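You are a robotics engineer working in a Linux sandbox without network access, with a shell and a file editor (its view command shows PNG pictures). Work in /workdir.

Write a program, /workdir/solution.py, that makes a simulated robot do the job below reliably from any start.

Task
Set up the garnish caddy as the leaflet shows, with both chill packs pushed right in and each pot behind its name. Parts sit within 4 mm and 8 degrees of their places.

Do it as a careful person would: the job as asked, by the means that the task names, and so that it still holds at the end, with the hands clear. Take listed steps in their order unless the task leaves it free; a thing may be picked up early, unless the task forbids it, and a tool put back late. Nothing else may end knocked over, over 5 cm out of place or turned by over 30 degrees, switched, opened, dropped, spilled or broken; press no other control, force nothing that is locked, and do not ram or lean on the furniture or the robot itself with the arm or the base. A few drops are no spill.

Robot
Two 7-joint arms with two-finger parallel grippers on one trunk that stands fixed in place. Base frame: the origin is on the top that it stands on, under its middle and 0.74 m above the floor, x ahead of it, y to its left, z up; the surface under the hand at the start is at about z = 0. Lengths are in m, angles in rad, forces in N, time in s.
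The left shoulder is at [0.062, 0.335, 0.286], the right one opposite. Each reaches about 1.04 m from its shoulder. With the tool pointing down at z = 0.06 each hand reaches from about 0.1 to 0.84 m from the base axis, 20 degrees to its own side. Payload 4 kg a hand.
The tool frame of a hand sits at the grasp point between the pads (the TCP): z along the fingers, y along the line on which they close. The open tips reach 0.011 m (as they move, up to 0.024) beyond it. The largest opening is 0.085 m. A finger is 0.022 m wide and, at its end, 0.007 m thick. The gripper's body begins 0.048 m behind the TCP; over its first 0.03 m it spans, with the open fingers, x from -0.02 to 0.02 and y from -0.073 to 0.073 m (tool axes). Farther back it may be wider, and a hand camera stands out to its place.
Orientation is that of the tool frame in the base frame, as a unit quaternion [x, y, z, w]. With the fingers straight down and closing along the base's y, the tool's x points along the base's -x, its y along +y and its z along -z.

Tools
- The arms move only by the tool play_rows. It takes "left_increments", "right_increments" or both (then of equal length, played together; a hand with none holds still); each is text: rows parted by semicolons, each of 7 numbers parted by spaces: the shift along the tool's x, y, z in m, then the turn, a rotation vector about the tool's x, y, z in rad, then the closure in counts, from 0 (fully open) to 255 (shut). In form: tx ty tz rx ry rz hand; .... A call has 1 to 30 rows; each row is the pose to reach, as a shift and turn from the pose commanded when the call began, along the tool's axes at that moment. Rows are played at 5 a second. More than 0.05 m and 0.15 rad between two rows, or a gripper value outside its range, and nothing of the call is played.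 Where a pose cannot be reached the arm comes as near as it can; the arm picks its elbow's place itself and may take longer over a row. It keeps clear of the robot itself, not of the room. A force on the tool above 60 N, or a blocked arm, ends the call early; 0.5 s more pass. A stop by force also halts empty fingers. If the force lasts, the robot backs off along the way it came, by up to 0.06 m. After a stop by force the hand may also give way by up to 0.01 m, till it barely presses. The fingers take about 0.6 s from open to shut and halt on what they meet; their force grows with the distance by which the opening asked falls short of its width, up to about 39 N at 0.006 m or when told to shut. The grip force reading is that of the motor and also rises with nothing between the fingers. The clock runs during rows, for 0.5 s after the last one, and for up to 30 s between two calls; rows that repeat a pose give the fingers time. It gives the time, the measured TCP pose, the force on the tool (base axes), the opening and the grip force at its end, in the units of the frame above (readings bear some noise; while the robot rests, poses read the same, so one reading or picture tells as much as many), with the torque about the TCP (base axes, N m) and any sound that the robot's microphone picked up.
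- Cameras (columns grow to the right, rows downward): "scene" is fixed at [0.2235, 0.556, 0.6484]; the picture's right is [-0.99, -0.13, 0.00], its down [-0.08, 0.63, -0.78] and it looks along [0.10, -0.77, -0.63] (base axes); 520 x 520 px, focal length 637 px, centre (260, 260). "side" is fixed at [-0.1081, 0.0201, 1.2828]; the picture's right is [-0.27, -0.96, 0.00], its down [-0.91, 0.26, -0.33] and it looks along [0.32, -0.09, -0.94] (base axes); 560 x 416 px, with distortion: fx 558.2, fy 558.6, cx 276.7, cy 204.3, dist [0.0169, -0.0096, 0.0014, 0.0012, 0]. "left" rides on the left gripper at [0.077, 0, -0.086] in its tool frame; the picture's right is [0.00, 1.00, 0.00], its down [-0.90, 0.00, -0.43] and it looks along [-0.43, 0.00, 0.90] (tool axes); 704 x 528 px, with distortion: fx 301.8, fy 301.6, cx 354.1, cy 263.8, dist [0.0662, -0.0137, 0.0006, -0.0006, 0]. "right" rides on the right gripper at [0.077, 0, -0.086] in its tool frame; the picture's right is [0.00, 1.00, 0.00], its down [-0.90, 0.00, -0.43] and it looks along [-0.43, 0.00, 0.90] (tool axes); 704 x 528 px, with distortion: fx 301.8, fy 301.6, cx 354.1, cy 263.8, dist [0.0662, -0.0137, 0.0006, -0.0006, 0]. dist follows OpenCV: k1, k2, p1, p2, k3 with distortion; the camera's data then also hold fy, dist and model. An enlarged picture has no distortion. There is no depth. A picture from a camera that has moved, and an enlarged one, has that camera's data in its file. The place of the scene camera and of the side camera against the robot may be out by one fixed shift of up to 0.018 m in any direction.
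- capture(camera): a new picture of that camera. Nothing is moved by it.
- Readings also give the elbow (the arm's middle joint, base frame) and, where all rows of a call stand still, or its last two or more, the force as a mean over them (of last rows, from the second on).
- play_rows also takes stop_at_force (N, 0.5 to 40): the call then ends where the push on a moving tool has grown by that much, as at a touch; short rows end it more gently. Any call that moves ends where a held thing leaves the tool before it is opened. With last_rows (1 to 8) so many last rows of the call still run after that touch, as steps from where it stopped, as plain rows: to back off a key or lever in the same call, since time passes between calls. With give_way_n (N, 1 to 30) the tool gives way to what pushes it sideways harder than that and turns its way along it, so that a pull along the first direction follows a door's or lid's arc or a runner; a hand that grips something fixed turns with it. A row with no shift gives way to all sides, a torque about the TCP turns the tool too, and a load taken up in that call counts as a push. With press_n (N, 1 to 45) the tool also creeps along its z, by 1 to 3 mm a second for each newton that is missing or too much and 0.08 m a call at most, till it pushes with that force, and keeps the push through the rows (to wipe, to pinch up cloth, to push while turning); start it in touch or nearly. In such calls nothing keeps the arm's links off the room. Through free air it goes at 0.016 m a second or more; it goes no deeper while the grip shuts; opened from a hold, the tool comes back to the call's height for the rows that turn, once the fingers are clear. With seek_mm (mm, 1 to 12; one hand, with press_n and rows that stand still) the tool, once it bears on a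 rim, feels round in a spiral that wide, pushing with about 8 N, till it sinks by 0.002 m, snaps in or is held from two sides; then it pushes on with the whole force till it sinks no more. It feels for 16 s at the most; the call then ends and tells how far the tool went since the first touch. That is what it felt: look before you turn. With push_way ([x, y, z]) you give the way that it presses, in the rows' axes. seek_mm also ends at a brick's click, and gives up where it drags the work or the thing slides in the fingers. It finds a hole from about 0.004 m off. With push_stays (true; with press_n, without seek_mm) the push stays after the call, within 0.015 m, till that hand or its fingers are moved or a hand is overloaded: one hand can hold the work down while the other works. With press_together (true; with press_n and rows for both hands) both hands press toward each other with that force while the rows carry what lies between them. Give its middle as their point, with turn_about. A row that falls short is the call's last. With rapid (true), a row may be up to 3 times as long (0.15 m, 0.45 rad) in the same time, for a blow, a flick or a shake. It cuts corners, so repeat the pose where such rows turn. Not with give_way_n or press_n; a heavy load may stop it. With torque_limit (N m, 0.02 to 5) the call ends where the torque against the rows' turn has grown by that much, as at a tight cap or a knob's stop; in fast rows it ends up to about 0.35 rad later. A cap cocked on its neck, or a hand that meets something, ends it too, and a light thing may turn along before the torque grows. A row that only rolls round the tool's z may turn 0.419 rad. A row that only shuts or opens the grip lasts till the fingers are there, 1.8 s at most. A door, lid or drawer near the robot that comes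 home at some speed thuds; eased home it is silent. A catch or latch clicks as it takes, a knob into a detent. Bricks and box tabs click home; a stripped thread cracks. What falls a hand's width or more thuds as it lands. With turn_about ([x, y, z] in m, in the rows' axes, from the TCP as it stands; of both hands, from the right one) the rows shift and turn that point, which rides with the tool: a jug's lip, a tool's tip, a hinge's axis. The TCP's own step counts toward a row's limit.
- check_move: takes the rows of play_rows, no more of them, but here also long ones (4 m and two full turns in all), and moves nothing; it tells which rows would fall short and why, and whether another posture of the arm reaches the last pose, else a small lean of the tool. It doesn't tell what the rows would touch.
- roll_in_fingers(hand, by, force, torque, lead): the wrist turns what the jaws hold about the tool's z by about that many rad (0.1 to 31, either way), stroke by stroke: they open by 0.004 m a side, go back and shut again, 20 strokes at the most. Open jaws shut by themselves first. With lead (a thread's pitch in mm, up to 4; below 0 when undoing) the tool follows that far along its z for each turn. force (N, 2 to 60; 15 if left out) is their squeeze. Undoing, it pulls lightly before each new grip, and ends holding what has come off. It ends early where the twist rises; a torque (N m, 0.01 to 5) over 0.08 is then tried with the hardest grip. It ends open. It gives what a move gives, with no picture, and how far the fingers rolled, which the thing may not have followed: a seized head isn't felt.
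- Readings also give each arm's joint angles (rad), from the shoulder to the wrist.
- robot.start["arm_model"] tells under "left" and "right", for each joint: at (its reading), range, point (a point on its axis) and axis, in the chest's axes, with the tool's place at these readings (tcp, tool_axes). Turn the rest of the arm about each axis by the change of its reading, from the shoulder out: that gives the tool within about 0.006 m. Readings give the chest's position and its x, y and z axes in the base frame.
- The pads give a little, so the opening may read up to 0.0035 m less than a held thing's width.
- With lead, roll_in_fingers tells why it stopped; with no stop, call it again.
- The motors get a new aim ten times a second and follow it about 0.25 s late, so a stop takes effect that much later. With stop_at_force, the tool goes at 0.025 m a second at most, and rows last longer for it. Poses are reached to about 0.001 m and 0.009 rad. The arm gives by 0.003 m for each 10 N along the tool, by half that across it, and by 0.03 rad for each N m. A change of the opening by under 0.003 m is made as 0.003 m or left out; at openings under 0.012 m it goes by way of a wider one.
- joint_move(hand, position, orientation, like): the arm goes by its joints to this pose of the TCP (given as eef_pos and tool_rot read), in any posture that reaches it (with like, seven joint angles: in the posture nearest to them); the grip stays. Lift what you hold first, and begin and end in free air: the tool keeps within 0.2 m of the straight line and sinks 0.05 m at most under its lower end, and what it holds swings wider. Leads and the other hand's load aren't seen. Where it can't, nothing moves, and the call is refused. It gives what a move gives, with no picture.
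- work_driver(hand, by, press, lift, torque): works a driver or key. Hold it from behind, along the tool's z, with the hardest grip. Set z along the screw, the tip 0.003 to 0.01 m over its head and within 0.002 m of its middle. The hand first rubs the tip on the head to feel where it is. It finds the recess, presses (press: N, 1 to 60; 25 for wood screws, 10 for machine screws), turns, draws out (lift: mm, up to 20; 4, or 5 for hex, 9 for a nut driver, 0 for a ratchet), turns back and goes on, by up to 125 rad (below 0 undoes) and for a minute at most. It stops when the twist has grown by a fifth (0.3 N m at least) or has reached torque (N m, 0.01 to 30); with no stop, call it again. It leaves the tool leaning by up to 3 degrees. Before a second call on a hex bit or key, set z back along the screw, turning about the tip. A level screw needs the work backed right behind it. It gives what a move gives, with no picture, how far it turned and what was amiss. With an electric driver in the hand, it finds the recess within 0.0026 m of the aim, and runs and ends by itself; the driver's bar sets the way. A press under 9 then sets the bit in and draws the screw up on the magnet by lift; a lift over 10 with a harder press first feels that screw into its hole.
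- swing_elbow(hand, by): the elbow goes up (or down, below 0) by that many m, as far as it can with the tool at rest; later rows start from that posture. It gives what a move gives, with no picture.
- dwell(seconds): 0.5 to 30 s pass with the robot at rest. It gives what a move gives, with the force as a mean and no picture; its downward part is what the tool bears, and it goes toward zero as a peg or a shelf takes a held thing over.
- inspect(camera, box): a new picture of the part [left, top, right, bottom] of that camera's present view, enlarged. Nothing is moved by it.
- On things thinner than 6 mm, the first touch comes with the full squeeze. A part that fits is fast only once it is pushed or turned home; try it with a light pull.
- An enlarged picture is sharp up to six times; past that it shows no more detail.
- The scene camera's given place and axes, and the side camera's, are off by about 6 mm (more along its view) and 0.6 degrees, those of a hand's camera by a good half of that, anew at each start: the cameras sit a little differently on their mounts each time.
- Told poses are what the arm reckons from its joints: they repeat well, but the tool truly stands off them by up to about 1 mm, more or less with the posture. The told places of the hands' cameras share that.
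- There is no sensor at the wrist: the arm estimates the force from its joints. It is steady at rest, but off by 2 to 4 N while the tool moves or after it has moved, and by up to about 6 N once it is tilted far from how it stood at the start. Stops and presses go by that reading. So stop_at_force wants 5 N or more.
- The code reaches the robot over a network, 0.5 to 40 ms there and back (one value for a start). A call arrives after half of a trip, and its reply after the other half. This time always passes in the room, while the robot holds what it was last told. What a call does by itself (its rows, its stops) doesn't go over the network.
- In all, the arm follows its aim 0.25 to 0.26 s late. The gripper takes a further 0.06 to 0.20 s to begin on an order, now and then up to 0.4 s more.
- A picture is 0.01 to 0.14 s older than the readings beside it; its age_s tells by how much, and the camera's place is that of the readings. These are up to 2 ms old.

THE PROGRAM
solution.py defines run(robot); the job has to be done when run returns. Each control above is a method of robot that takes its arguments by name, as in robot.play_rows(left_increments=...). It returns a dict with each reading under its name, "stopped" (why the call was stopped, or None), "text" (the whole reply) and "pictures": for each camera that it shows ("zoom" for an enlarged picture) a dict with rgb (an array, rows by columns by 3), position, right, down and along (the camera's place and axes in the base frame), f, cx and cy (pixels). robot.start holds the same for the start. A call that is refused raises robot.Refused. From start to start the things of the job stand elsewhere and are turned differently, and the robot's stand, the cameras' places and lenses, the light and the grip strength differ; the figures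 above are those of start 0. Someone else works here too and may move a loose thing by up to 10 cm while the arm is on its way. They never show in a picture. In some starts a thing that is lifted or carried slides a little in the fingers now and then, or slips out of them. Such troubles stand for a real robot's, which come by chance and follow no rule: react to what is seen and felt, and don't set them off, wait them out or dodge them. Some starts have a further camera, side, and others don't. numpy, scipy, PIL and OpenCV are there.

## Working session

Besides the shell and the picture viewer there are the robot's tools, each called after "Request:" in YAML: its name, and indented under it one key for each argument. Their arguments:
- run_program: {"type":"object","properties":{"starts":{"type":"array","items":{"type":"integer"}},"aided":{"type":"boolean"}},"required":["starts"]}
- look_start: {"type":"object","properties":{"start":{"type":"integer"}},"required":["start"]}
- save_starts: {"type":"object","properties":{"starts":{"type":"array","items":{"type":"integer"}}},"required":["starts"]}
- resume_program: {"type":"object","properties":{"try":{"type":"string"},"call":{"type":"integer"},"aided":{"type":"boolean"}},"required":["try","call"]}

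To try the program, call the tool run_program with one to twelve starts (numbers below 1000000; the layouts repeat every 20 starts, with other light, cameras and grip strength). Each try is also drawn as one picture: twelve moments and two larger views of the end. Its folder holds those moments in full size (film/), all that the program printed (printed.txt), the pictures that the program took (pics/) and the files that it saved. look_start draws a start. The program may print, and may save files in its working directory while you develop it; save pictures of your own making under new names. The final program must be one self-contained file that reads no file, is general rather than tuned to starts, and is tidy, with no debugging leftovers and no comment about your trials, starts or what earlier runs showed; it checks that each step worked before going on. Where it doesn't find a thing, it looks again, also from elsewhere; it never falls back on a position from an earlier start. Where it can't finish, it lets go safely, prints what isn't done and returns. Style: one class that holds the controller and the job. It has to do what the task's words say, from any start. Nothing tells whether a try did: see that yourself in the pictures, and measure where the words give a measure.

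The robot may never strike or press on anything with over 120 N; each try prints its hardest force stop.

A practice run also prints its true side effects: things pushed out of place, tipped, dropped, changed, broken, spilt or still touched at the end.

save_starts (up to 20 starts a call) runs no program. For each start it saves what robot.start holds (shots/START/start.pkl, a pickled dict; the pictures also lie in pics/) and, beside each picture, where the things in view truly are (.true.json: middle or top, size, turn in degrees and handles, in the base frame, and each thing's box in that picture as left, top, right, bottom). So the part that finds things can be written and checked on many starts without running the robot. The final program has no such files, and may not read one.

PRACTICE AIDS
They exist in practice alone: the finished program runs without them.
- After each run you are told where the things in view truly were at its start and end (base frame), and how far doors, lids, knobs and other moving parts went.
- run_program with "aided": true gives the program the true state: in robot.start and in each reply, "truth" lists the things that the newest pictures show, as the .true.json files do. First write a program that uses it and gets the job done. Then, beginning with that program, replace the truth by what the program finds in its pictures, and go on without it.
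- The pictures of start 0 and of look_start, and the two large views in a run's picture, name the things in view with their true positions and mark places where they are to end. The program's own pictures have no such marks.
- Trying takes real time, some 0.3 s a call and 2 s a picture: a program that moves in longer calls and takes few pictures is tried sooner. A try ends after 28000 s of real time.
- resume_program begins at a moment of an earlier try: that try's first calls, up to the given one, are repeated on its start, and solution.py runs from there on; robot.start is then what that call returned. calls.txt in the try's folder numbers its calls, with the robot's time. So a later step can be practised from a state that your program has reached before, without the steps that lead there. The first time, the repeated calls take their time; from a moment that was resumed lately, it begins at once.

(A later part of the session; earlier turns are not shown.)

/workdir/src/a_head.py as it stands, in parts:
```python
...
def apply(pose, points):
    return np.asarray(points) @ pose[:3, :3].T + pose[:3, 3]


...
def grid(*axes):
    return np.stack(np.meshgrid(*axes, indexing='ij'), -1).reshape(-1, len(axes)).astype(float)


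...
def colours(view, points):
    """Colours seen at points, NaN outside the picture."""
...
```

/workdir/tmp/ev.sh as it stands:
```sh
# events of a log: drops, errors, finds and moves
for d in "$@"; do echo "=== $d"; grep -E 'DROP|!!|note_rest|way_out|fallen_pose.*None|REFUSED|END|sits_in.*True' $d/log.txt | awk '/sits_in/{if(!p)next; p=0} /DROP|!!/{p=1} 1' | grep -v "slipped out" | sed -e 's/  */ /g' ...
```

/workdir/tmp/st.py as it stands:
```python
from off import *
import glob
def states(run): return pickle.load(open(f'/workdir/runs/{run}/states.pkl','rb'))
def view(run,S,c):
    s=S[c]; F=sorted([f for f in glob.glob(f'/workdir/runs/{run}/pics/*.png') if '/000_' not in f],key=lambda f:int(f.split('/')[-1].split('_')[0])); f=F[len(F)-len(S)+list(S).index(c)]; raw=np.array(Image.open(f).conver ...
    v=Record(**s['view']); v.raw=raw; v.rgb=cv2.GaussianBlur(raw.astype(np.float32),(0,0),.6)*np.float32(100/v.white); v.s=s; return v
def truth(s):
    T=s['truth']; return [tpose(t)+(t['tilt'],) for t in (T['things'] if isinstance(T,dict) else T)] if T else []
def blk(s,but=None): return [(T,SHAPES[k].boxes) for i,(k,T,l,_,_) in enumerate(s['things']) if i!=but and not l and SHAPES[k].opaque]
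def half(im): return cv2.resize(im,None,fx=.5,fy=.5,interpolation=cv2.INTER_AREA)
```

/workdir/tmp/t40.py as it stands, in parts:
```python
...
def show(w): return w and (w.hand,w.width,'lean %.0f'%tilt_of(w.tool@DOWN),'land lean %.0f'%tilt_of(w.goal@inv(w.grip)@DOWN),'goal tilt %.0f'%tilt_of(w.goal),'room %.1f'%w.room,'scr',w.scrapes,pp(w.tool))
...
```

Request:
run_program:
  starts: [208,209,210,211,216,217,218,219,220,222,224,226]
  aided: true

```text
start 208: the program ran to its end; ended at 1723 s after 785 calls; force stops 0; side effects: none; picture: runs/018_start208/film.png
truly, at the start (base frame, m): chill pack middle [0.275, -0.282, 0.02], turned -94.0 degrees; chill pack middle [0.393, -0.284, 0.02], turned -86.0 degrees; divider middle [0.415, 0.175, 0.039], turned 0.0 degrees; divider middle [0.45, 0.175, 0.039], turned 0.0 degrees; divider middle [0.485, 0.175, 0.039], turned 0.0 degrees; cherry pot middle [0.335, 0.195, 0.037], turned -80.0 degrees; olive pot middle [0.24, 0.11, 0.037], turned -105.0 degrees; lemon pot middle [0.256, 0.191, 0.037], turned -118.0 degrees; onion pot middle [0.33, 0.117, 0.037], turned -98.0 degrees; clear hood middle [0.468, -0.021, 0.042], turned -84.0 degrees; pick cup middle [0.225, -0.084, 0.046], turned 124.0 degrees; divider block middle [0.45, 0.175, 0.022], turned -90.0 degrees; garnish caddy middle [0.36, -0.068, 0.04], turned -90.0 degrees; caddy leaflet middle [0.625, -0.055, 0.133], turned -90.0 degrees; grey prep board middle [0.355, -0.055, 0.006], turned -90.0 degrees
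truly, at the end (base frame, m): chill pack middle [0.346, -0.1, 0.026], turned -90.0 degrees; chill pack middle [0.347, 0.01, 0.026], turned -90.0 degrees; divider middle [0.36, -0.099, 0.062], turned 90.0 degrees; divider middle [0.36, -0.044, 0.062], turned -90.0 degrees; divider middle [0.361, 0.009, 0.062], turned -90.0 degrees; cherry pot middle [0.362, 0.036, 0.065], turned 0.0 degrees; olive pot middle [0.361, -0.019, 0.065], turned -90.0 degrees; lemon pot middle [0.361, -0.072, 0.065], turned -90.0 degrees; onion pot middle [0.36, -0.126, 0.065], turned -91.0 degrees; clear hood middle [0.36, -0.044, 0.092], turned 90.0 degrees; pick cup middle [0.36, -0.185, 0.052], turned 123.0 degrees; divider block middle [0.45, 0.175, 0.022], turned -90.0 degrees
The garnish caddy is set up.

start 209: the program ran to its end; ended at 1076 s after 562 calls; force stops 0; side effects: none; picture: runs/018_start209/film.png
truly, at the start (base frame, m): chill pack middle [0.275, -0.282, 0.02], turned -94.0 degrees; chill pack middle [0.393, -0.284, 0.02], turned -86.0 degrees; divider middle [0.415, 0.175, 0.039], turned 0.0 degrees; divider middle [0.45, 0.175, 0.039], turned 0.0 degrees; divider middle [0.485, 0.175, 0.039], turned 0.0 degrees; cherry pot middle [0.335, 0.195, 0.037], turned -80.0 degrees; olive pot middle [0.24, 0.11, 0.037], turned -105.0 degrees; lemon pot middle [0.259, 0.21, 0.037], turned -68.0 degrees; onion pot middle [0.33, 0.117, 0.037], turned -98.0 degrees; clear hood middle [0.467, -0.035, 0.042], turned -88.0 degrees; pick cup middle [0.274, -0.095, 0.046], turned 84.0 degrees; garnish caddy middle [0.36, -0.068, 0.04], turned -90.0 degrees; divider block middle [0.45, 0.175, 0.022], turned -90.0 degrees; caddy leaflet middle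 [0.625, -0.055, 0.133], turned -90.0 degrees; grey prep board middle [0.355, -0.055, 0.006], turned -90.0 degrees
truly, at the end (base frame, m): chill pack middle [0.346, -0.099, 0.026], turned -90.0 degrees; chill pack middle [0.346, 0.01, 0.026], turned -90.0 degrees; divider middle [0.361, -0.099, 0.062], turned -90.0 degrees; divider middle [0.36, -0.045, 0.062], turned -90.0 degrees; divider middle [0.361, 0.009, 0.062], turned -90.0 degrees; cherry pot middle [0.36, 0.036, 0.065], turned -179.0 degrees; olive pot middle [0.36, -0.018, 0.065], turned -180.0 degrees; lemon pot middle [0.36, -0.072, 0.065], turned -90.0 degrees; onion pot middle [0.36, -0.126, 0.065], turned -180.0 degrees; clear hood middle [0.361, -0.045, 0.092], turned -90.0 degrees; pick cup middle [0.36, -0.185, 0.052], turned 76.0 degrees; divider block middle [0.449, 0.175, 0.022], turned -90.0 degrees
The garnish caddy is set up.

start 210: the program ran to its end; ended at 2305 s after 591 calls; force stops 0; side effects: none; picture: runs/018_start210/film.png
truly, at the start (base frame, m): chill pack middle [0.275, -0.282, 0.02], turned -94.0 degrees; chill pack middle [0.393, -0.284, 0.02], turned -86.0 degrees; divider middle [0.415, 0.175, 0.039], turned 0.0 degrees; divider middle [0.45, 0.175, 0.039], turned 0.0 degrees; divider middle [0.485, 0.175, 0.039], turned 0.0 degrees; cherry pot middle [0.317, 0.19, 0.037], turned -84.0 degrees; olive pot middle [0.24, 0.11, 0.037], turned -105.0 degrees; lemon pot middle [0.243, 0.195, 0.037], turned -85.0 degrees; onion pot middle [0.33, 0.117, 0.037], turned -98.0 degrees; clear hood middle [0.471, -0.008, 0.042], turned 93.0 degrees; pick cup middle [0.203, -0.008, 0.046], turned -33.0 degrees; divider block middle [0.45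, 0.175, 0.022], turned -90.0 degrees; garnish caddy middle [0.36, -0.068, 0.04], turned -90.0 degrees; caddy leaflet middle [0.625, -0.055, 0.133], turned -90.0 degrees; grey prep board middle [0.355, -0.055, 0.006], turned -90.0 degrees
truly, at the end (base frame, m): chill pack middle [0.275, -0.282, 0.02], turned -94.0 degrees; chill pack middle [0.393, -0.284, 0.02], turned -86.0 degrees; divider middle [0.415, 0.175, 0.039], turned 0.0 degrees; divider middle [0.45, 0.175, 0.039], turned 0.0 degrees; divider middle [0.485, 0.175, 0.039], turned 0.0 degrees; cherry pot middle [0.317, 0.19, 0.037], turned -84.0 degrees; olive pot middle [0.24, 0.11, 0.037], turned -105.0 degrees; lemon pot middle [0.243, 0.195, 0.037], turned -85.0 degrees; onion pot middle [0.33, 0.117, 0.037], turned -98.0 degrees; clear hood middle [0.471, -0.008, 0.042], turned 93.0 degrees; pick cup middle [0.203, -0.008, 0.046], turned -33.0 degrees; divider block middle [0.45, 0.175, 0.022], turned -90.0 degrees; garnish caddy middle [0.36, -0.068, 0.04], turned -90.0 degrees; grey prep board middle [0.355, -0.055, 0.006], turned -90.0 degrees; caddy leaflet middle [0.625, -0.055, 0.133], turned -90.0 degrees
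Traceback (most recent call last):
  File "solution.py", line 1978, in run
    try: j.run()
         ~~~~~^^
  File "solution.py", line 1861, in run
    self.set_right()
    ~~~~~~~~~~~~~~^^
  File "solution.py", line 1624, in set_right
    self.hunt(thing)
    ~~~~~~~~~^^^^^^^
  File "solution.py", line 1910, in g
    try: r = f(s, *a, **k)
             ~^^^^^^^^^^^^
  File "solution.py", line 1193, in hunt
    views = self.views_round(place)
  File "solution.py", line 1910, in g
    try: r = f(s, *a, **k)
             ~^^^^^^^^^^^^
  File "solution.py", line 1177, in views_round
    self.travel(tool)
    ~~~~~~~~~~~^^^^^^
  File "solution.py", line 1017, in travel
    self.swing(self.high(end), joints)
    ~~~~~~~~~~^^^^^^^^^^^^^^^^^^^^^^^^
  File "solution.py", line 1005, in swing
    self.now = self.robot.joint_move(
               ~~~~~~~~~~~~~~~~~~~~~^
  File "solution.py", line 1897, in g
    if x.get('t', 0) > _S.cap: raise KeyboardInterrupt('DEV CAP')
                               ^^^^^^^^^^^^^^^^^^^^^^^^^^^^^^^^^^
KeyboardInterrupt: DEV CAP

start 211: the program ran to its end; ended at 1020 s after 563 calls; force stops 0; side effects: none; picture: runs/018_start211/film.png
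truly, at the start (base frame, m): chill pack middle [0.275, -0.282, 0.02], turned -94.0 degrees; chill pack middle [0.412, -0.303, 0.02], turned 97.0 degrees; divider middle [0.415, 0.175, 0.039], turned 0.0 degrees; divider middle [0.45, 0.175, 0.039], turned 0.0 degrees; divider middle [0.485, 0.175, 0.039], turned 0.0 degrees; cherry pot middle [0.335, 0.195, 0.037], turned -80.0 degrees; olive pot middle [0.229, 0.098, 0.037], turned 125.0 degrees; lemon pot middle [0.243, 0.195, 0.037], turned -85.0 degrees; onion pot middle [0.33, 0.117, 0.037], turned -98.0 degrees; clear hood middle [0.467, -0.035, 0.042], turned -88.0 degrees; pick cup middle [0.249, -0.131, 0.046], turned -177.0 degrees; divider block middle [0.45, 0.175, 0.022], turned -90.0 degrees; garnish caddy middle [0.36, -0.068, 0.04], turned -90.0 degrees; caddy leaflet middle [0.625, -0.055, 0.133], turned -90.0 degrees; grey prep board middle [0.355, -0.055, 0.006], turned -90.0 degrees
truly, at the end (base frame, m): chill pack middle [0.346, -0.1, 0.026], turned -90.0 degrees; chill pack middle [0.346, 0.01, 0.026], turned -90.0 degrees; divider middle [0.36, -0.098, 0.062], turned -90.0 degrees; divider middle [0.36, -0.045, 0.062], turned -90.0 degrees; divider middle [0.361, 0.008, 0.062], turned -90.0 degrees; cherry pot middle [0.36, 0.035, 0.065], turned -90.0 degrees; olive pot middle [0.36, -0.019, 0.065], turned -180.0 degrees; lemon pot middle [0.361, -0.073, 0.065], turned -180.0 degrees; onion pot middle [0.36, -0.126, 0.065], turned -90.0 degrees; clear hood middle [0.361, -0.045, 0.092], turned -90.0 degrees; pick cup middle [0.361, -0.185, 0.052], turned -146.0 degrees; divider block middle [0.449, 0.175, 0.022], turned -90.0 degrees
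The garnish caddy is set up.

start 216: the program ran to its end; ended at 960 s after 522 calls; force stops 0; side effects: none; picture: runs/018_start216/film.png
truly, at the start (base frame, m): chill pack middle [0.275, -0.282, 0.02], turned -94.0 degrees; chill pack middle [0.393, -0.284, 0.02], turned -86.0 degrees; divider middle [0.415, 0.175, 0.039], turned 0.0 degrees; divider middle [0.45, 0.175, 0.039], turned 0.0 degrees; divider middle [0.485, 0.175, 0.039], turned 0.0 degrees; cherry pot middle [0.335, 0.195, 0.037], turned -80.0 degrees; olive pot middle [0.24, 0.11, 0.037], turned -105.0 degrees; lemon pot middle [0.257, 0.211, 0.037], turned 152.0 degrees; onion pot middle [0.33, 0.117, 0.037], turned -98.0 degrees; clear hood middle [0.467, -0.035, 0.042], turned -88.0 degrees; pick cup middle [0.487, -0.344, 0.046], turned -87.0 degrees; divider block middle [0.45, 0.175, 0.022], turned -90.0 degrees; garnish caddy middle [0.36, -0.068, 0.04], turned -90.0 degrees; grey prep board middle [0.355, -0.055, 0.006], turned -90.0 degrees; caddy leaflet middle [0.625, -0.055, 0.133], turned -90.0 degrees
truly, at the end (base frame, m): chill pack middle [0.346, -0.099, 0.026], turned -90.0 degrees; chill pack middle [0.346, 0.009, 0.026], turned -90.0 degrees; divider middle [0.36, -0.099, 0.062], turned -90.0 degrees; divider middle [0.36, -0.045, 0.062], turned -90.0 degrees; divider middle [0.36, 0.009, 0.062], turned -90.0 degrees; cherry pot middle [0.36, 0.036, 0.065], turned 180.0 degrees; olive pot middle [0.361, -0.018, 0.065], turned -180.0 degrees; lemon pot middle [0.361, -0.072, 0.065], turned 90.0 degrees; onion pot middle [0.36, -0.125, 0.065], turned 90.0 degrees; clear hood middle [0.359, -0.046, 0.092], turned -90.0 degrees; pick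 cup middle [0.36, -0.185, 0.052], turned -51.0 degrees; divider block middle [0.45, 0.175, 0.022], turned -90.0 degrees
The garnish caddy is set up.

start 217: the program ran to its end; ended at 1169 s after 586 calls; force stops 0; side effects: none; picture: runs/018_start217/film.png
truly, at the start (base frame, m): chill pack middle [0.275, -0.282, 0.02], turned -94.0 degrees; chill pack middle [0.393, -0.284, 0.02], turned -86.0 degrees; divider middle [0.415, 0.175, 0.039], turned 0.0 degrees; divider middle [0.45, 0.175, 0.039], turned 0.0 degrees; divider middle [0.485, 0.175, 0.039], turned 0.0 degrees; cherry pot middle [0.335, 0.195, 0.037], turned -80.0 degrees; olive pot middle [0.24, 0.11, 0.037], turned -105.0 degrees; lemon pot middle [0.224, 0.2, 0.037], turned 29.0 degrees; onion pot middle [0.33, 0.117, 0.037], turned -98.0 degrees; clear hood middle [0.467, -0.035, 0.042], turned -88.0 degrees; pick cup middle [0.251, -0.172, 0.046], turned 85.0 degrees; divider block middle [0.45, 0.175, 0.022], turned -90.0 degrees; caddy leaflet middle [0.625, -0.055, 0.133], turned -90.0 degrees; garnish caddy middle [0.36, -0.068, 0.04], turned -90.0 degrees; grey prep board middle [0.355, -0.055, 0.006], turned -90.0 degrees
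truly, at the end (base frame, m): chill pack middle [0.346, -0.1, 0.026], turned -90.0 degrees; chill pack middle [0.346, 0.009, 0.026], turned -90.0 degrees; divider middle [0.36, -0.098, 0.062], turned -90.0 degrees; divider middle [0.36, -0.045, 0.062], turned -90.0 degrees; divider middle [0.361, 0.009, 0.062], turned -90.0 degrees; cherry pot middle [0.361, 0.035, 0.065], turned 180.0 degrees; olive pot middle [0.36, -0.019, 0.065], turned -180.0 degrees; lemon pot middle [0.36, -0.072, 0.065], turned 0.0 degrees; onion pot middle [0.36, -0.126, 0.065], turned -90.0 degrees; clear hood middle [0.361, -0.046, 0.092], turned -90.0 degrees; pick cup middle [0.36, -0.185, 0.052], turned 56.0 degrees; divider block middle [0.451, 0.175, 0.022], turned -90.0 degrees
The garnish caddy is set up.

start 218: the program ran to its end; ended at 1357 s after 678 calls; force stops 0; side effects: none; picture: runs/018_start218/film.png
truly, at the start (base frame, m): chill pack middle [0.275, -0.282, 0.02], turned -94.0 degrees; chill pack middle [0.393, -0.284, 0.02], turned -86.0 degrees; divider middle [0.415, 0.175, 0.039], turned 0.0 degrees; divider middle [0.45, 0.175, 0.039], turned 0.0 degrees; divider middle [0.485, 0.175, 0.039], turned 0.0 degrees; cherry pot middle [0.335, 0.195, 0.037], turned -80.0 degrees; olive pot middle [0.24, 0.11, 0.037], turned -105.0 degrees; lemon pot middle [0.243, 0.195, 0.037], turned -85.0 degrees; onion pot middle [0.33, 0.117, 0.037], turned -98.0 degrees; clear hood middle [0.467, -0.035, 0.042], turned -88.0 degrees; pick cup middle [0.293, -0.084, 0.046], turned -24.0 degrees; divider block middle [0.45, 0.175, 0.022], turned -90.0 degrees; caddy leaflet middle [0.625, -0.055, 0.133], turned -90.0 degrees; garnish caddy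 middle [0.36, -0.068, 0.04], turned -90.0 degrees; grey prep board middle [0.355, -0.055, 0.006], turned -90.0 degrees
truly, at the end (base frame, m): chill pack middle [0.346, -0.099, 0.026], turned -90.0 degrees; chill pack middle [0.346, 0.01, 0.026], turned -90.0 degrees; divider middle [0.36, -0.098, 0.062], turned -90.0 degrees; divider middle [0.36, -0.045, 0.062], turned -90.0 degrees; divider middle [0.36, 0.009, 0.062], turned -90.0 degrees; cherry pot middle [0.36, 0.035, 0.065], turned -180.0 degrees; olive pot middle [0.359, -0.018, 0.065], turned 0.0 degrees; lemon pot middle [0.361, -0.071, 0.065], turned 180.0 degrees; onion pot middle [0.36, -0.125, 0.065], turned -90.0 degrees; clear hood middle [0.36, -0.046, 0.092], turned -90.0 degrees; pick cup middle [0.361, -0.185, 0.052], turned -34.0 degrees; divider block middle [0.451, 0.175, 0.022], turned -90.0 degrees
The garnish caddy is set up.

start 219: the program ran to its end; ended at 1073 s after 570 calls; force stops 0; side effects: none; picture: runs/018_start219/film.png
truly, at the start (base frame, m): chill pack middle [0.275, -0.282, 0.02], turned -94.0 degrees; chill pack middle [0.403, -0.319, 0.02], turned -100.0 degrees; divider middle [0.415, 0.175, 0.039], turned 0.0 degrees; divider middle [0.45, 0.175, 0.039], turned 0.0 degrees; divider middle [0.485, 0.175, 0.039], turned 0.0 degrees; cherry pot middle [0.335, 0.195, 0.037], turned -80.0 degrees; olive pot middle [0.24, 0.11, 0.037], turned -105.0 degrees; lemon pot middle [0.243, 0.195, 0.037], turned -85.0 degrees; onion pot middle [0.33, 0.117, 0.037], turned -98.0 degrees; clear hood middle [0.467, -0.035, 0.042], turned -88.0 degrees; pick cup middle [0.484, -0.3, 0.046], turned 3.0 degrees; divider block middle [0.45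, 0.175, 0.022], turned -90.0 degrees; caddy leaflet middle [0.625, -0.055, 0.133], turned -90.0 degrees; garnish caddy middle [0.36, -0.068, 0.04], turned -90.0 degrees; grey prep board middle [0.355, -0.055, 0.006], turned -90.0 degrees
truly, at the end (base frame, m): chill pack middle [0.346, -0.099, 0.026], turned -90.0 degrees; chill pack middle [0.346, 0.009, 0.026], turned -90.0 degrees; divider middle [0.36, -0.098, 0.062], turned -90.0 degrees; divider middle [0.361, -0.044, 0.062], turned -90.0 degrees; divider middle [0.36, 0.009, 0.062], turned -90.0 degrees; cherry pot middle [0.36, 0.035, 0.065], turned -90.0 degrees; olive pot middle [0.359, -0.019, 0.065], turned -90.0 degrees; lemon pot middle [0.36, -0.071, 0.065], turned 180.0 degrees; onion pot middle [0.36, -0.126, 0.065], turned -90.0 degrees; clear hood middle [0.361, -0.045, 0.092], turned -90.0 degrees; pick cup middle [0.361, -0.185, 0.052], turned 33.0 degrees; divider block middle [0.45, 0.175, 0.022], turned -90.0 degrees
The garnish caddy is set up.

start 220: the program ran to its end; ended at 1127 s after 609 calls; force stops 0; side effects: none; picture: runs/018_start220/film.png
truly, at the start (base frame, m): chill pack middle [0.275, -0.332, 0.02], turned -94.0 degrees; chill pack middle [0.393, -0.334, 0.02], turned -86.0 degrees; divider middle [0.415, 0.125, 0.039], turned 0.0 degrees; divider middle [0.45, 0.125, 0.039], turned 0.0 degrees; divider middle [0.485, 0.125, 0.039], turned 0.0 degrees; cherry pot middle [0.335, 0.145, 0.037], turned -80.0 degrees; olive pot middle [0.257, 0.042, 0.037], turned -56.0 degrees; lemon pot middle [0.243, 0.145, 0.037], turned -85.0 degrees; onion pot middle [0.33, 0.067, 0.037], turned -98.0 degrees; clear hood middle [0.467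, -0.085, 0.042], turned -88.0 degrees; pick cup middle [0.25, -0.161, 0.046], turned 166.0 degrees; garnish caddy middle [0.36, -0.118, 0.04], turned -90.0 degrees; divider block middle [0.45, 0.125, 0.022], turned -90.0 degrees; grey prep board middle [0.355, -0.105, 0.006], turned -90.0 degrees; caddy leaflet middle [0.625, -0.105, 0.133], turned -90.0 degrees
truly, at the end (base frame, m): chill pack middle [0.346, -0.15, 0.026], turned -90.0 degrees; chill pack middle [0.346, -0.04, 0.026], turned -90.0 degrees; divider middle [0.36, -0.149, 0.062], turned -90.0 degrees; divider middle [0.36, -0.095, 0.062], turned -90.0 degrees; divider middle [0.36, -0.041, 0.062], turned -90.0 degrees; cherry pot middle [0.36, -0.015, 0.065], turned -180.0 degrees; olive pot middle [0.36, -0.068, 0.065], turned -180.0 degrees; lemon pot middle [0.36, -0.122, 0.065], turned 180.0 degrees; onion pot middle [0.36, -0.177, 0.065], turned -90.0 degrees; clear hood middle [0.359, -0.096, 0.092], turned -90.0 degrees; pick cup middle [0.361, -0.235, 0.052], turned 172.0 degrees; divider block middle [0.45, 0.125, 0.022], turned -90.0 degrees
The garnish caddy is set up.

start 222: the program ran to its end; ended at 1029 s after 541 calls; force stops 0; side effects: none; picture: runs/018_start222/film.png
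truly, at the start (base frame, m): chill pack middle [0.225, -0.282, 0.02], turned -94.0 degrees; chill pack middle [0.344, -0.33, 0.02], turned 5.0 degrees; divider middle [0.365, 0.175, 0.039], turned 0.0 degrees; divider middle [0.4, 0.175, 0.039], turned 0.0 degrees; divider middle [0.435, 0.175, 0.039], turned 0.0 degrees; cherry pot middle [0.285, 0.195, 0.037], turned -80.0 degrees; olive pot middle [0.172, 0.093, 0.037], turned -176.0 degrees; lemon pot middle [0.195, 0.176, 0.037], turned 141.0 degrees; onion pot middle [0.28, 0.117, 0.037], turned -98.0 degrees; clear hood middle [0.417, -0.035, 0.042], turned -88.0 degrees; pick cup middle [0.201, -0.129, 0.046], turned -152.0 degrees; garnish caddy middle [0.31, -0.068, 0.04], turned -90.0 degrees; divider block middle [0.4, 0.175, 0.022], turned -90.0 degrees; caddy leaflet middle [0.575, -0.055, 0.133], turned -90.0 degrees; grey prep board middle [0.305, -0.055, 0.006], turned -90.0 degrees
truly, at the end (base frame, m): chill pack middle [0.296, -0.1, 0.026], turned -90.0 degrees; chill pack middle [0.296, 0.01, 0.026], turned -90.0 degrees; divider middle [0.31, -0.099, 0.062], turned -90.0 degrees; divider middle [0.31, -0.045, 0.062], turned -90.0 degrees; divider middle [0.31, 0.009, 0.062], turned 90.0 degrees; cherry pot middle [0.31, 0.035, 0.065], turned -180.0 degrees; olive pot middle [0.31, -0.018, 0.065], turned 90.0 degrees; lemon pot middle [0.31, -0.072, 0.065], turned 90.0 degrees; onion pot middle [0.309, -0.126, 0.065], turned 90.0 degrees; clear hood middle [0.309, -0.045, 0.092], turned -90.0 degrees; pick cup middle [0.31, -0.186, 0.052], turned -140.0 degrees; divider block middle [0.398, 0.175, 0.022], turned -90.0 degrees
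The garnish caddy is set up.

start 224: the program ran to its end; ended at 946 s after 530 calls; force stops 0; side effects: none; picture: runs/018_start224/film.png
truly, at the start (base frame, m): chill pack middle [0.225, -0.332, 0.02], turned -94.0 degrees; chill pack middle [0.343, -0.334, 0.02], turned -86.0 degrees; divider middle [0.365, 0.125, 0.039], turned 0.0 degrees; divider middle [0.4, 0.125, 0.039], turned 0.0 degrees; divider middle [0.435, 0.125, 0.039], turned 0.0 degrees; cherry pot middle [0.285, 0.145, 0.037], turned -80.0 degrees; olive pot middle [0.19, 0.06, 0.037], turned -105.0 degrees; lemon pot middle [0.193, 0.145, 0.037], turned -85.0 degrees; onion pot middle [0.28, 0.067, 0.037], turned -98.0 degrees; clear hood middle [0.417, -0.085, 0.042], turned -88.0 degrees; pick cup middle [0.179, -0.102, 0.046], turned 72.0 degrees; caddy leaflet middle [0.575, -0.105, 0.133], turned -90.0 degrees; divider block middle [0.4, 0.125, 0.022], turned -90.0 degrees; garnish caddy middle [0.31, -0.118, 0.04], turned -90.0 degrees; grey prep board middle [0.305, -0.105, 0.006], turned -90.0 degrees
truly, at the end (base frame, m): chill pack middle [0.296, -0.149, 0.026], turned -90.0 degrees; chill pack middle [0.296, -0.041, 0.026], turned -90.0 degrees; divider middle [0.31, -0.148, 0.062], turned -90.0 degrees; divider middle [0.31, -0.095, 0.062], turned -90.0 degrees; divider middle [0.31, -0.041, 0.062], turned -90.0 degrees; cherry pot middle [0.31, -0.016, 0.065], turned -180.0 degrees; olive pot middle [0.31, -0.069, 0.065], turned 180.0 degrees; lemon pot middle [0.31, -0.122, 0.065], turned 90.0 degrees; onion pot middle [0.31, -0.176, 0.065], turned 90.0 degrees; clear hood middle [0.309, -0.095, 0.092], turned -90.0 degrees; pick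 cup middle [0.31, -0.235, 0.052], turned 88.0 degrees; divider block middle [0.4, 0.125, 0.022], turned -90.0 degrees
The garnish caddy is set up.

start 226: the program ran to its end; ended at 1276 s after 660 calls; force stops 0; side effects: none; picture: runs/018_start226/film.png
truly, at the start (base frame, m): chill pack middle [0.275, -0.282, 0.02], turned -94.0 degrees; chill pack middle [0.393, -0.284, 0.02], turned -86.0 degrees; divider middle [0.415, 0.175, 0.039], turned 0.0 degrees; divider middle [0.45, 0.175, 0.039], turned 0.0 degrees; divider middle [0.485, 0.175, 0.039], turned 0.0 degrees; cherry pot middle [0.335, 0.195, 0.037], turned -80.0 degrees; olive pot middle [0.24, 0.11, 0.037], turned -105.0 degrees; lemon pot middle [0.243, 0.195, 0.037], turned -85.0 degrees; onion pot middle [0.33, 0.117, 0.037], turned -98.0 degrees; clear hood middle [0.467, -0.035, 0.042], turned -88.0 degrees; pick cup middle [0.298, -0.103, 0.046], turned 0.0 degrees; garnish caddy middle [0.36, -0.068, 0.04], turned -90.0 degrees; caddy leaflet middle [0.625, -0.055, 0.133], turned -90.0 degrees; grey prep board middle [0.355, -0.055, 0.006], turned -90.0 degrees; divider block middle [0.45, 0.175, 0.022], turned -90.0 degrees
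truly, at the end (base frame, m): chill pack middle [0.346, -0.099, 0.026], turned -90.0 degrees; chill pack middle [0.346, 0.01, 0.026], turned -90.0 degrees; divider middle [0.36, -0.099, 0.062], turned -90.0 degrees; divider middle [0.36, -0.044, 0.062], turned -90.0 degrees; divider middle [0.36, 0.009, 0.062], turned -90.0 degrees; cherry pot middle [0.36, 0.034, 0.065], turned 180.0 degrees; olive pot middle [0.36, -0.019, 0.065], turned 179.0 degrees; lemon pot middle [0.36, -0.072, 0.065], turned 180.0 degrees; onion pot middle [0.361, -0.125, 0.065], turned -90.0 degrees; clear hood middle [0.359, -0.045, 0.092], turned -90.0 degrees; pick cup middle [0.36, -0.185, 0.052], turned -147.0 degrees; divider block middle [0.45, 0.175, 0.022], turned -90.0 degrees
The garnish caddy is set up.
```

```bash
cd /workdir; head -40 runs/018_start210/log.txt | cut -c1-200; grep -c . runs/018_start210/log.txt; grep '!!' runs/018_start210/log.txt | cut -c1-150; grep -l BUG runs/018*/log.txt
```

```text
[2 11s] > calibrate left
[4 15s]  find_board [352.68 -56.27  12.   -90.07   0.     0.  ] [357.77 -48.02   7.1  -89.92  -0.15   0.18]
[20 45s]  mount [ 1.76  4.4  -3.54  0.03  0.08  0.09] caddy [360.26 -45.03  12.   -89.98   0.     0.  ] misfit [0.58 0.13 0.5  0.19 0.52]
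[20 45s] > survey left
[33 104s] > fill left chill pack
[33 104s]  > hunt left chill pack
[33 104s]   > views_round left
[50 160s]   sits_in chill pack False [ 0. -0.  0.  0.  0.  0.] sup 0.00/0.40
[50 160s]   sits_in chill pack False [ 0.  0. -0.  0.  0.  0.] sup 0.00/0.38
[50 160s]   fallen_pose 5 views None cpu 6.0
[50 160s]   > views_round left
[68 227s]   sits_in chill pack False [ 0.  0.  0. -0.  0.  0.] sup 0.00/0.15
[68 227s]   sits_in chill pack False [ 0.  0.  0. -0.  0.  0.] sup 0.00/0.28
[68 227s]   fallen_pose 5 views None cpu 6.3
[68 227s]   > views_round left
[86 298s]   sits_in chill pack False [ 0. -0.  0. -0.  0.  0.] sup 0.00/0.41
[86 298s]   sits_in chill pack False [ 0. -0.  0. -0.  0.  0.] sup 0.00/0.38
[86 298s]   fallen_pose 5 views None cpu 14.7
[86 298s]   > views_round left
[104 378s]   sits_in chill pack False [0. 0. 0. 0. 0. 0.] sup 0.00/0.25
[104 378s]   sits_in chill pack False [0. 0. 0. 0. 0. 0.] sup 0.00/0.28
[104 378s]   fallen_pose 5 views None cpu 15.9
[104 378s]   > views_round left
[120 449s]   sits_in chill pack False [-0.  0.  0.  0.  0.  0.] sup 0.00/0.30
[120 449s]   sits_in chill pack False [0. 0. 0. 0. 0. 0.] sup 0.00/0.36
[120 449s]   fallen_pose 5 views None cpu 11.4
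[120 449s]   > views_round left
[137 527s]   sits_in chill pack False [ 0.  0.  0. -0.  0.  0.] sup 0.00/0.28
[137 527s]   sits_in chill pack False [-0.  0.  0. -0.  0.  0.] sup 0.00/0.15
[137 527s]   fallen_pose 5 views None cpu 8.9
[137 527s]   !!  hunt RuntimeError('the chill pack is not to be seen') 
[137 527s] > free_hand left
[138 540s] > hunt left chill pack
[138 540s]  > views_round left
[155 594s]  sits_in chill pack False [ 0.  0.  0.  0.  0. -0.] sup 0.00/0.40
[155 594s]  sits_in chill pack False [-0.  0.  0.  0.  0. -0.] sup 0.00/0.38
[155 594s]  fallen_pose 5 views None cpu 6.8
[155 594s]  > views_round left
[173 665s]  sits_in chill pack False [ 0.  0. -0.  0. -0.  0.] sup 0.00/0.15
[173 665s]  sits_in chill pack False [ 0. -0.  0. -0.  0. -0.] sup 0.00/0.28
182
[137 527s]   !!  hunt RuntimeError('the chill pack is not to be seen') 
[242 949s]  !!  hunt RuntimeError('the chill pack is not to be seen') 
[347 1367s]  !!  hunt RuntimeError('the chill pack is not to be seen') 
[452 1784s]  !!  hunt RuntimeError('the chill pack is not to be seen') 
[557 2175s]  !!  hunt RuntimeError('the chill pack is not to be seen') 
```

```bash
cd /workdir && N=28 W=120 bash tmp/ev.sh runs/018_start208 runs/018_start218 runs/018_start226 runs/018_start217; for d in runs/018*; do echo "$d refused $(grep -c REFUSED $d/log.txt) drops $(grep -c DROP $d/log.txt) errs $(grep '!!' $d/log.txt | grep -vc slipped) slips $(grep -c 'slipped out' $d/log.txt) $(grep END $d/log.txt | cut -d']' -f2)"; done
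```

```text
=== runs/018_start208
23 way_out pick cup cpu 2 (left w 29 lean 0 goal [ 462 -189 12  0 0  0 ]) room 53 )
43 note_rest pick cup [ 462 -189 12 0 0 0 ] tilt 0 upright None true-est [-0 0 -0 ] tilt 0
171 DROP divider carry [377 -14 111]
193 note_rest divider [ 363 -63 55 -179 -57 89] tilt 90 askew None true-est [ 0 -0 0] tilt 90
193 way_out divider cpu 2 (right w 44 lean 33 goal [247 -69  13  0 -90  0 ]) room 5 )
233 note_rest divider [ 203 -71 13 -179 -90 0 ] tilt 90 askew None true-est [ 0 -0 0] tilt 90
233 way_out divider cpu 1 (right w 58 lean 45 goal [242 -69  12  120 0  0 ]) room 1 scr)
239 !! move_out (the divider is not where it was) 
259 note_rest divider [ 240 -130 13 179 -90 0 ] tilt 90 askew None true-est [ 0 -0 0] tilt 90
259 way_out divider cpu 1 (right w 58 lean 30 goal [ 242 -109  12  -179 0  0 ]) room 5 scr)
311 note_rest divider [ 154 -239 1 -177 -70 -1] tilt 70 askew None true-est [ 0 -0 -0] tilt 73
311 way_out divider cpu 0 (right w 58 lean 25 goal [ 262 -229 12  120 0  0 ]) room 37 scr)
328 !! put_down (the divider cannot be set down as it is held) 
358 note_rest divider [ 261 -230 12 -90 0 0 ] tilt 0 upright None true-est [0 0 0 ] tilt 0
387 IN divider
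402 DROP divider carry [423 107 111]
424 note_rest divider [344 8 96 0 18 -85] tilt 86 askew None true-est [ 71 61 -64] tilt 0
424 way_out divider cpu 1 (left w 2 lean 32 goal [222 10 12  0 0  0 ]) room 13 )
435 !! move_out (the fingers did not close on the divider) 
455 note_rest divider [360 20 67 -89 -90 0 ] tilt 90 askew None true-est [ 55 49 -33] tilt 0
455 way_out divider cpu 1 (left w 58 lean 30 goal [ 242 -189  56  90 0  180 ]) room 3 scr)
467 !! move_out (the fingers did not close on the divider) 
505 note_rest divider [416 91 12 -33 0 0 ] tilt 0 upright None true-est [-0 0 0 ] tilt 0
507 way_out hood cpu 1 (left w 22 lean 0 goal [ 322 -289  12  -179 0  0 ]) room 44 )
527 note_rest hood [ 323 -289 12 179 0 0 ] tilt 0 upright None true-est [-0 0 0] tilt 0
553 IN divider
599 DROP cherry pot carry [358 48 125]
621 IN cherry pot
=== runs/018_start218
23 way_out pick cup cpu 2 (left w 29 lean 0 goal [ 465 -195 12  -0 0  0 ]) room 6 )
43 note_rest pick cup [ 464 -195 12 -0 0 0 ] tilt 0 upright None true-est [0 0 0 ] tilt 0
195 DROP divider lift [449 174 70]
217 note_rest divider [450 173 16 179 0 0 ] tilt 0 upright block true-est [-0 0 0] tilt 0
253 note_rest divider [ 450 174 16 -179 0 0 ] tilt 0 upright block true-est [ 0 -0 0] tilt 0
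281 IN divider
353 DROP olive pot lift [239 110 101]
373 note_rest olive pot [233 87 36 74 -90 0 ] tilt 90 askew None true-est [ 0 0 -0 ] tilt 90
373 way_out olive pot cpu 2 (left w 48 lean 30 goal [ 245 -215 12  89 0  0 ]) room 32 )
380 !! move_out (the olive pot is not where it was) 
417 note_rest olive pot [253 3 36 73 -90 0 ] tilt 90 askew None true-est [ 0 0 -0 ] tilt 90
417 way_out olive pot cpu 1 (left w 48 lean 30 goal [ 245 -175 12  89 0  0 ]) room 19 )
459 note_rest olive pot [ 244 -176 12 89 0 0 ] tilt 0 upright None true-est [0 0 0 ] tilt 0
485 IN olive pot
552 DROP pick cup lift [ 465 -196 99]
572 note_rest pick cup [ 465 -195 12 -5 0 -0 ] tilt 0 upright None true-est [ 0 0 -0 ] tilt 0
599 IN pick cup
613 DROP hood lift [466 -35 96]
633 note_rest hood [464 -36 12 92 0 0 ] tilt 0 upright None true-est [0 0 0] tilt 0
676 IN hood
678 END real 2176 cpu 238
=== runs/018_start226
23 way_out pick cup cpu 2 (left w 29 lean 0 goal [ 463 -191 12  -0 0  0 ]) room 1 )
43 note_rest pick cup [ 463 -191 12 -0 0 0 ] tilt 0 upright None true-est [ 1 -0 0 ] tilt 0
139 !! pick (the fingers met something over the chill pack) 
197 IN chill pack
237 DROP divider lift [450 175 101]
259 note_rest divider [ 450 175 16 -179 0 0 ] tilt 0 upright block true-est [-0 -0 0] tilt 0
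287 IN divider
332 DROP cherry pot lift [334 196 116]
353 note_rest cherry pot [334 195 12 12 0 0 ] tilt 0 upright None true-est [ 0 -0 -0 ] tilt 0
381 IN cherry pot
473 DROP pick cup carry [ 381 -187 119]
495 note_rest pick cup [ 428 -198 28 -108 -67 93] tilt 91 askew None true-est [20 -6 -0] tilt 90
495 way_out pick cup cpu 4 (left w 29 lean 38 goal [ 443 -211 12  -150 0  0 ]) room 2 scr)
529 note_rest pick cup [ 390 -164 26 80 68 87 ] tilt 89 askew None true-est [ 1 -0 -0] tilt 90
529 way_out pick cup cpu 4 (right w 29 lean 30 goal [ 263 -191 12  -60 0  0 ]) room 2 )
571 note_rest pick cup [ 262 -189 12 -11 0 0 ] tilt 0 upright None true-est [ 0 -0 0 ] tilt 0
598 IN pick cup
612 DROP hood lift [466 -35 84]
633 note_rest hood [466 -35 12 92 0 0 ] tilt 0 upright None true-est [-0 -0 0] tilt 0
659 IN hood
660 END real 2008 cpu 208
=== runs/018_start217
23 way_out pick cup cpu 2 (left w 29 lean 0 goal [ 463 -195 12  0 0  0 ]) room 35 )
43 note_rest pick cup [ 463 -196 12 0 0 0 ] tilt 0 upright None true-est [-0 0 0 ] tilt 0
49 !! pick (the fingers met something over the chill pack) 
100 IN chill pack
205 DROP divider lift [450 174 70]
227 note_rest divider [449 174 16 179 0 0 ] tilt 0 upright block true-est [0 0 0] tilt 0
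255 IN divider
300 DROP cherry pot lift [334 194 105]
321 note_rest cherry pot [334 194 12 9 0 0 ] tilt 0 upright None true-est [0 0 0 ] tilt 0
350 IN cherry pot
365 DROP olive pot carry [349 -7 133]
386 IN olive pot
452 DROP pick cup carry [ 400 -189 119]
490 note_rest pick cup [ 398 -192 27 76 77 91] tilt 90 askew None true-est [ 0 -0 0] tilt 90
490 way_out pick cup cpu 3 (right w 29 lean 32 goal [ 303 -276 12  -59 0  0 ]) room 4 )
532 note_rest pick cup [ 303 -276 12 -57 0 0 ] tilt 0 upright None true-est [ 0 0 -0 ] tilt 0
560 IN pick cup
586 END real 1823 cpu 194
runs/018_start208 refused 0 drops 4 errs 4 slips 5  END real 2490 cpu 320
runs/018_start209 refused 0 drops 4 errs 1 slips 4  END real 1714 cpu 190
runs/018_start210 refused 0 drops 0 errs 5 slips 0  END real 3113 cpu 658
runs/018_start211 refused 0 drops 4 errs 0 slips 4  END real 1620 cpu 182
runs/018_start216 refused 0 drops 4 errs 0 slips 4  END real 1455 cpu 137
runs/018_start217 refused 0 drops 4 errs 1 slips 4  END real 1823 cpu 194
runs/018_start218 refused 0 drops 4 errs 1 slips 5  END real 2176 cpu 238
runs/018_start219 refused 0 drops 4 errs 1 slips 4  END real 1812 cpu 211
runs/018_start220 refused 0 drops 4 errs 1 slips 5  END real 1854 cpu 198
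runs/018_start222 refused 0 drops 4 errs 0 slips 4  END real 1593 cpu 179
runs/018_start224 refused 0 drops 4 errs 1 slips 4  END real 1458 cpu 143
runs/018_start226 refused 0 drops 4 errs 1 slips 5  END real 2008 cpu 208
```

```bash
cd /workdir/tmp && cat > t51.py <<'E'
from st import *
run='018_start210'; S=states(run); cs=[c for c in S if 20<c<40]; print(cs)
ims=[]
for c in cs[:6]:
    v=view(run,S,c); print(c,v.white,[k for k,T,l,_,_ in S[c]['things'] if l])
    for k,T,_ in truth(S[c]):
        if k=='chill pack':
            P=apply(T,grid(np.linspace(-15,15,5),np.linspace(-5,25,5),[16])); rgb=np.nanmedian(colours(v,P),0); print('   ',rgb,cv2.cvtColor(np.float32(rgb).reshape(1,1,3),cv2.COLOR_RGB2HSV).ravel())
    ims.append(cv2.resize(v.raw,None,fx=.75,fy=.75,interpolation=cv2.INTER_AREA))
show(ims,3)
E
python3 t51.py 2>&1 | grep -v -i warn
```

```text
  P=apply(T,grid(np.linspace(-15,15,5),np.linspace(-5,25,5),[16])); rgb=np.nanmedian(colours(v,P),0); print('   ',rgb,cv2.cvtColor(np.float32(rgb).reshape(1,1,3),cv2.COLOR_RGB2HSV).ravel())
[23, 25, 27, 29, 31, 33, 35, 38]
23 [140.68 150.07 164.44] ['block', 'cherry pot', 'olive pot', 'lemon pot', 'onion pot', 'chill pack', 'chill pack', 'pick cup', 'hood', 'divider', 'divider', 'divider']
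    [101.09 151.21 154.99] [184.21   0.35 154.99]
    [104.61 157.07 154.86] [177.47   0.33 157.07]
25 [142.37 152.39 165.7 ] ['chill pack', 'chill pack']
    [nan nan nan] [nan nan nan]
    [nan nan nan] [nan nan nan]
27 [139.31 150.26 166.  ] ['chill pack', 'chill pack']
    [ 93.3  142.72 153.51] [190.75   0.39 153.51]
    [ 96.21 147.3  153.51] [186.51   0.37 153.51]
29 [149.02 159.18 174.5 ] ['chill pack', 'chill pack']
    [107.47 160.09 146.01] [163.94   0.33 160.09]
    [108.09 160.03 146.07] [163.87   0.32 160.03]
31 [130.7  139.46 151.58] ['chill pack', 'chill pack']
    [nan nan nan] [nan nan nan]
    [nan nan nan] [nan nan nan]
33 [153.3  165.79 183.7 ] ['chill pack', 'chill pack']
    [ 95.83 142.56 138.75] [175.11   0.33 142.56]
    [ 98.29 146.51 138.64] [170.2    0.33 146.51]
```

View /workdir/tmp/m.png

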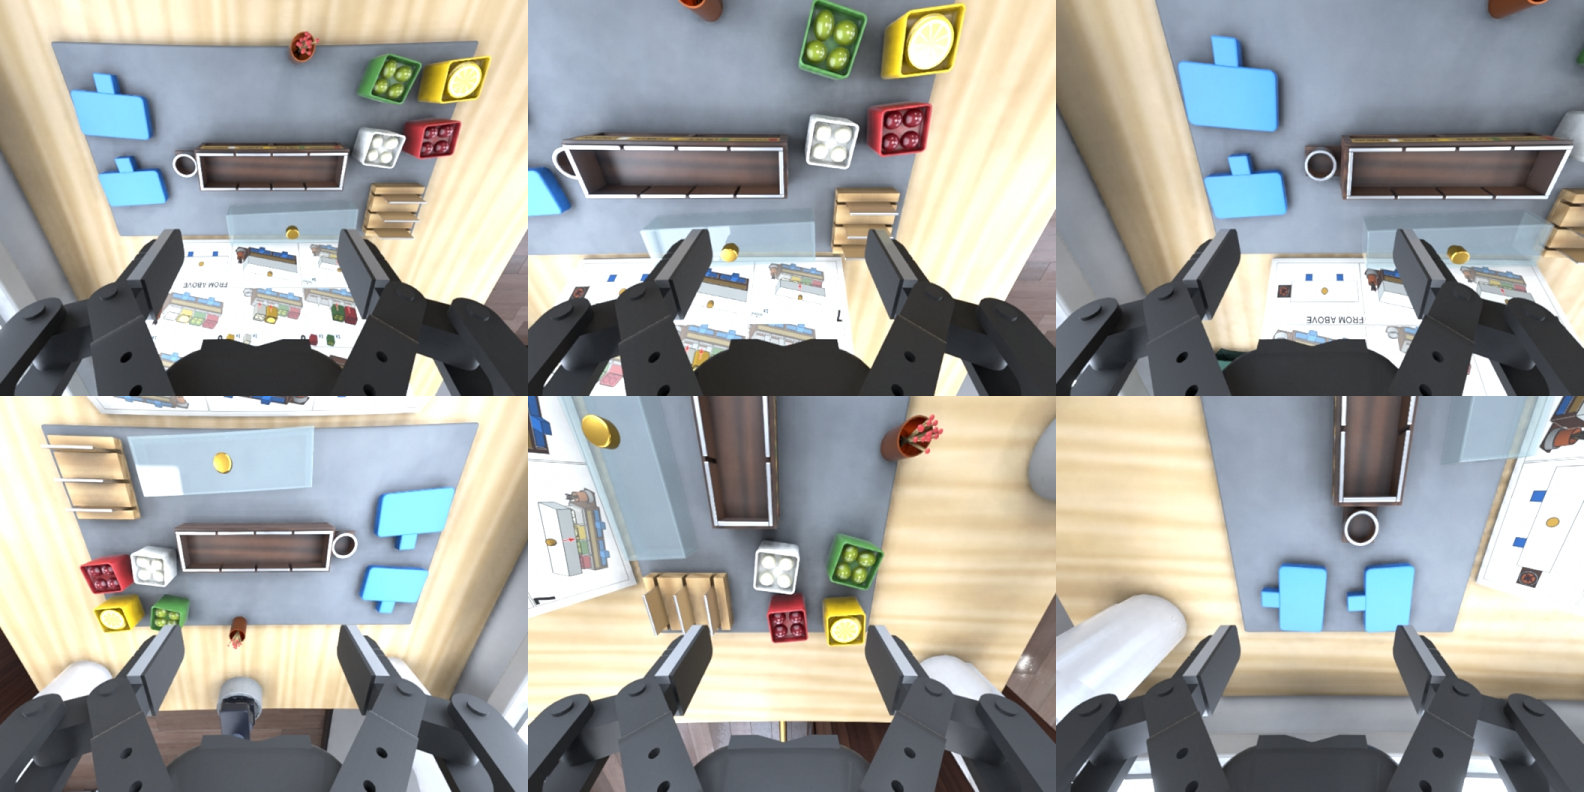

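Request:
save_starts:
  starts: [300,301,302,303,304,305,306,307,308,309,310,311,312,313,314,315,316,317,318,319]

```text
shots/300: start.pkl, pics/000_scene.true.json, pics/000_right.true.json, pics/000_left.true.json, pics/000_side.true.json
shots/301: start.pkl, pics/000_scene.true.json, pics/000_right.true.json, pics/000_left.true.json, pics/000_side.true.json
shots/302: start.pkl, pics/000_scene.true.json, pics/000_right.true.json, pics/000_left.true.json, pics/000_side.true.json
shots/303: start.pkl, pics/000_scene.true.json, pics/000_right.true.json, pics/000_left.true.json, pics/000_side.true.json
shots/304: start.pkl, pics/000_scene.true.json, pics/000_right.true.json, pics/000_left.true.json, pics/000_side.true.json
shots/305: start.pkl, pics/000_scene.true.json, pics/000_right.true.json, pics/000_left.true.json, pics/000_side.true.json
shots/306: start.pkl, pics/000_scene.true.json, pics/000_right.true.json, pics/000_left.true.json, pics/000_side.true.json
shots/307: start.pkl, pics/000_scene.true.json, pics/000_right.true.json, pics/000_left.true.json, pics/000_side.true.json
shots/308: start.pkl, pics/000_scene.true.json, pics/000_right.true.json, pics/000_left.true.json, pics/000_side.true.json
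shots/309: start.pkl, pics/000_scene.true.json, pics/000_right.true.json, pics/000_left.true.json, pics/000_side.true.json
shots/310: start.pkl, pics/000_scene.true.json, pics/000_right.true.json, pics/000_left.true.json, pics/000_side.true.json
shots/311: start.pkl, pics/000_scene.true.json, pics/000_right.true.json, pics/000_left.true.json, pics/000_side.true.json
shots/312: start.pkl, pics/000_scene.true.json, pics/000_right.true.json, pics/000_left.true.json, pics/000_side.true.json
shots/313: start.pkl, pics/000_scene.true.json, pics/000_right.true.json, pics/000_left.true.json, pics/000_side.true.json
shots/314: start.pkl, pics/000_scene.true.json, pics/000_right.true.json, pics/000_left.true.json, pics/000_side.true.json
shots/315: start.pkl, pics/000_scene.true.json, pics/000_right.true.json, pics/000_left.true.json, pics/000_side.true.json
shots/316: start.pkl, pics/000_scene.true.json, pics/000_right.true.json, pics/000_left.true.json, pics/000_side.true.json
shots/317: start.pkl, pics/000_scene.true.json, pics/000_right.true.json, pics/000_left.true.json, pics/000_side.true.json
shots/318: start.pkl, pics/000_scene.true.json, pics/000_right.true.json, pics/000_left.true.json, pics/000_side.true.json
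shots/319: start.pkl, pics/000_scene.true.json, pics/000_right.true.json, pics/000_left.true.json, pics/000_side.true.json
```

```bash
cd /workdir/tmp && cat > t52.py <<'E'
from st import *
rows=[]
for r in sorted(glob.glob('/workdir/runs/01[3-9]_start*')):
    try: S=states(r.split('/')[-1])
    except Exception: continue
    for h in ('left','right'):
        W=[s['view']['white'] for s in S.values() if s['hand']==h]
        if W: rows.append((np.median(W,0).mean(),r.split('/')[-1],h,np.median(W,0).round(),np.max(W,0).round(),np.min(W,0).round()))
rows.sort(key=lambda x:x[0]); print(len(rows))
for x in rows[:8]+rows[-12:]: print(*x[1:])
print(np.percentile([x[0] for x in rows],[5,25,50,75,95]))
E
python3 t52.py; ls ../shots | wc -l; du -sh ../shots ../runs; df -h /workdir | tail -1
```

```text
118
016_start106 left [69. 72. 75.] [73. 75. 78.] [59. 60. 63.]
014_start22 left [73. 74. 77.] [86. 88. 93.] [55. 56. 59.]
018_start222 right [71. 76. 81.] [ 92.  99. 106.] [53. 55. 58.]
014_start16 right [70. 77. 87.] [ 87.  97. 108.] [59. 66. 73.]
016_start101 left [74. 77. 86.] [ 86.  90. 100.] [67. 70. 77.]
014_start20 left [76. 79. 83.] [88. 91. 98.] [56. 56. 59.]
018_start224 left [73. 79. 86.] [79. 86. 95.] [65. 70. 77.]
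014_start17 left [75. 79. 84.] [ 94.  99. 106.] [60. 63. 66.]
017_start212 left [107. 116. 125.] [127. 140. 154.] [81. 89. 96.]
018_start220 left [114. 115. 124.] [131. 133. 144.] [ 94.  95. 101.]
017_start214 right [110. 118. 126.] [128. 138. 146.] [66. 66. 69.]
017_start212 right [117. 118. 122.] [140. 141. 146.] [78. 76. 77.]
018_start211 right [113. 120. 127.] [129. 137. 146.] [ 93.  99. 104.]
014_start14 right [112. 118. 131.] [131. 137. 152.] [ 89.  92. 101.]
016_start104 left [115. 122. 129.] [126. 136. 150.] [101. 110. 120.]
013_start13 left [114. 121. 135.] [132. 140. 155.] [100. 106. 117.]
018_start217 right [116. 123. 132.] [145. 154. 165.] [77. 79. 85.]
015_start29 left [121. 124. 130.] [143. 147. 156.] [100. 102. 106.]
016_start111 right [131. 143. 160.] [150. 163. 181.] [110. 118. 130.]
018_start210 left [141. 152. 167.] [158. 171. 189.] [117. 126. 136.]
[ 79.15  88.61  97.72 107.19 120.74]
40
211M	../shots
5.6G	../runs
/dev/vda        252G  7.3G   74G   9% /
```

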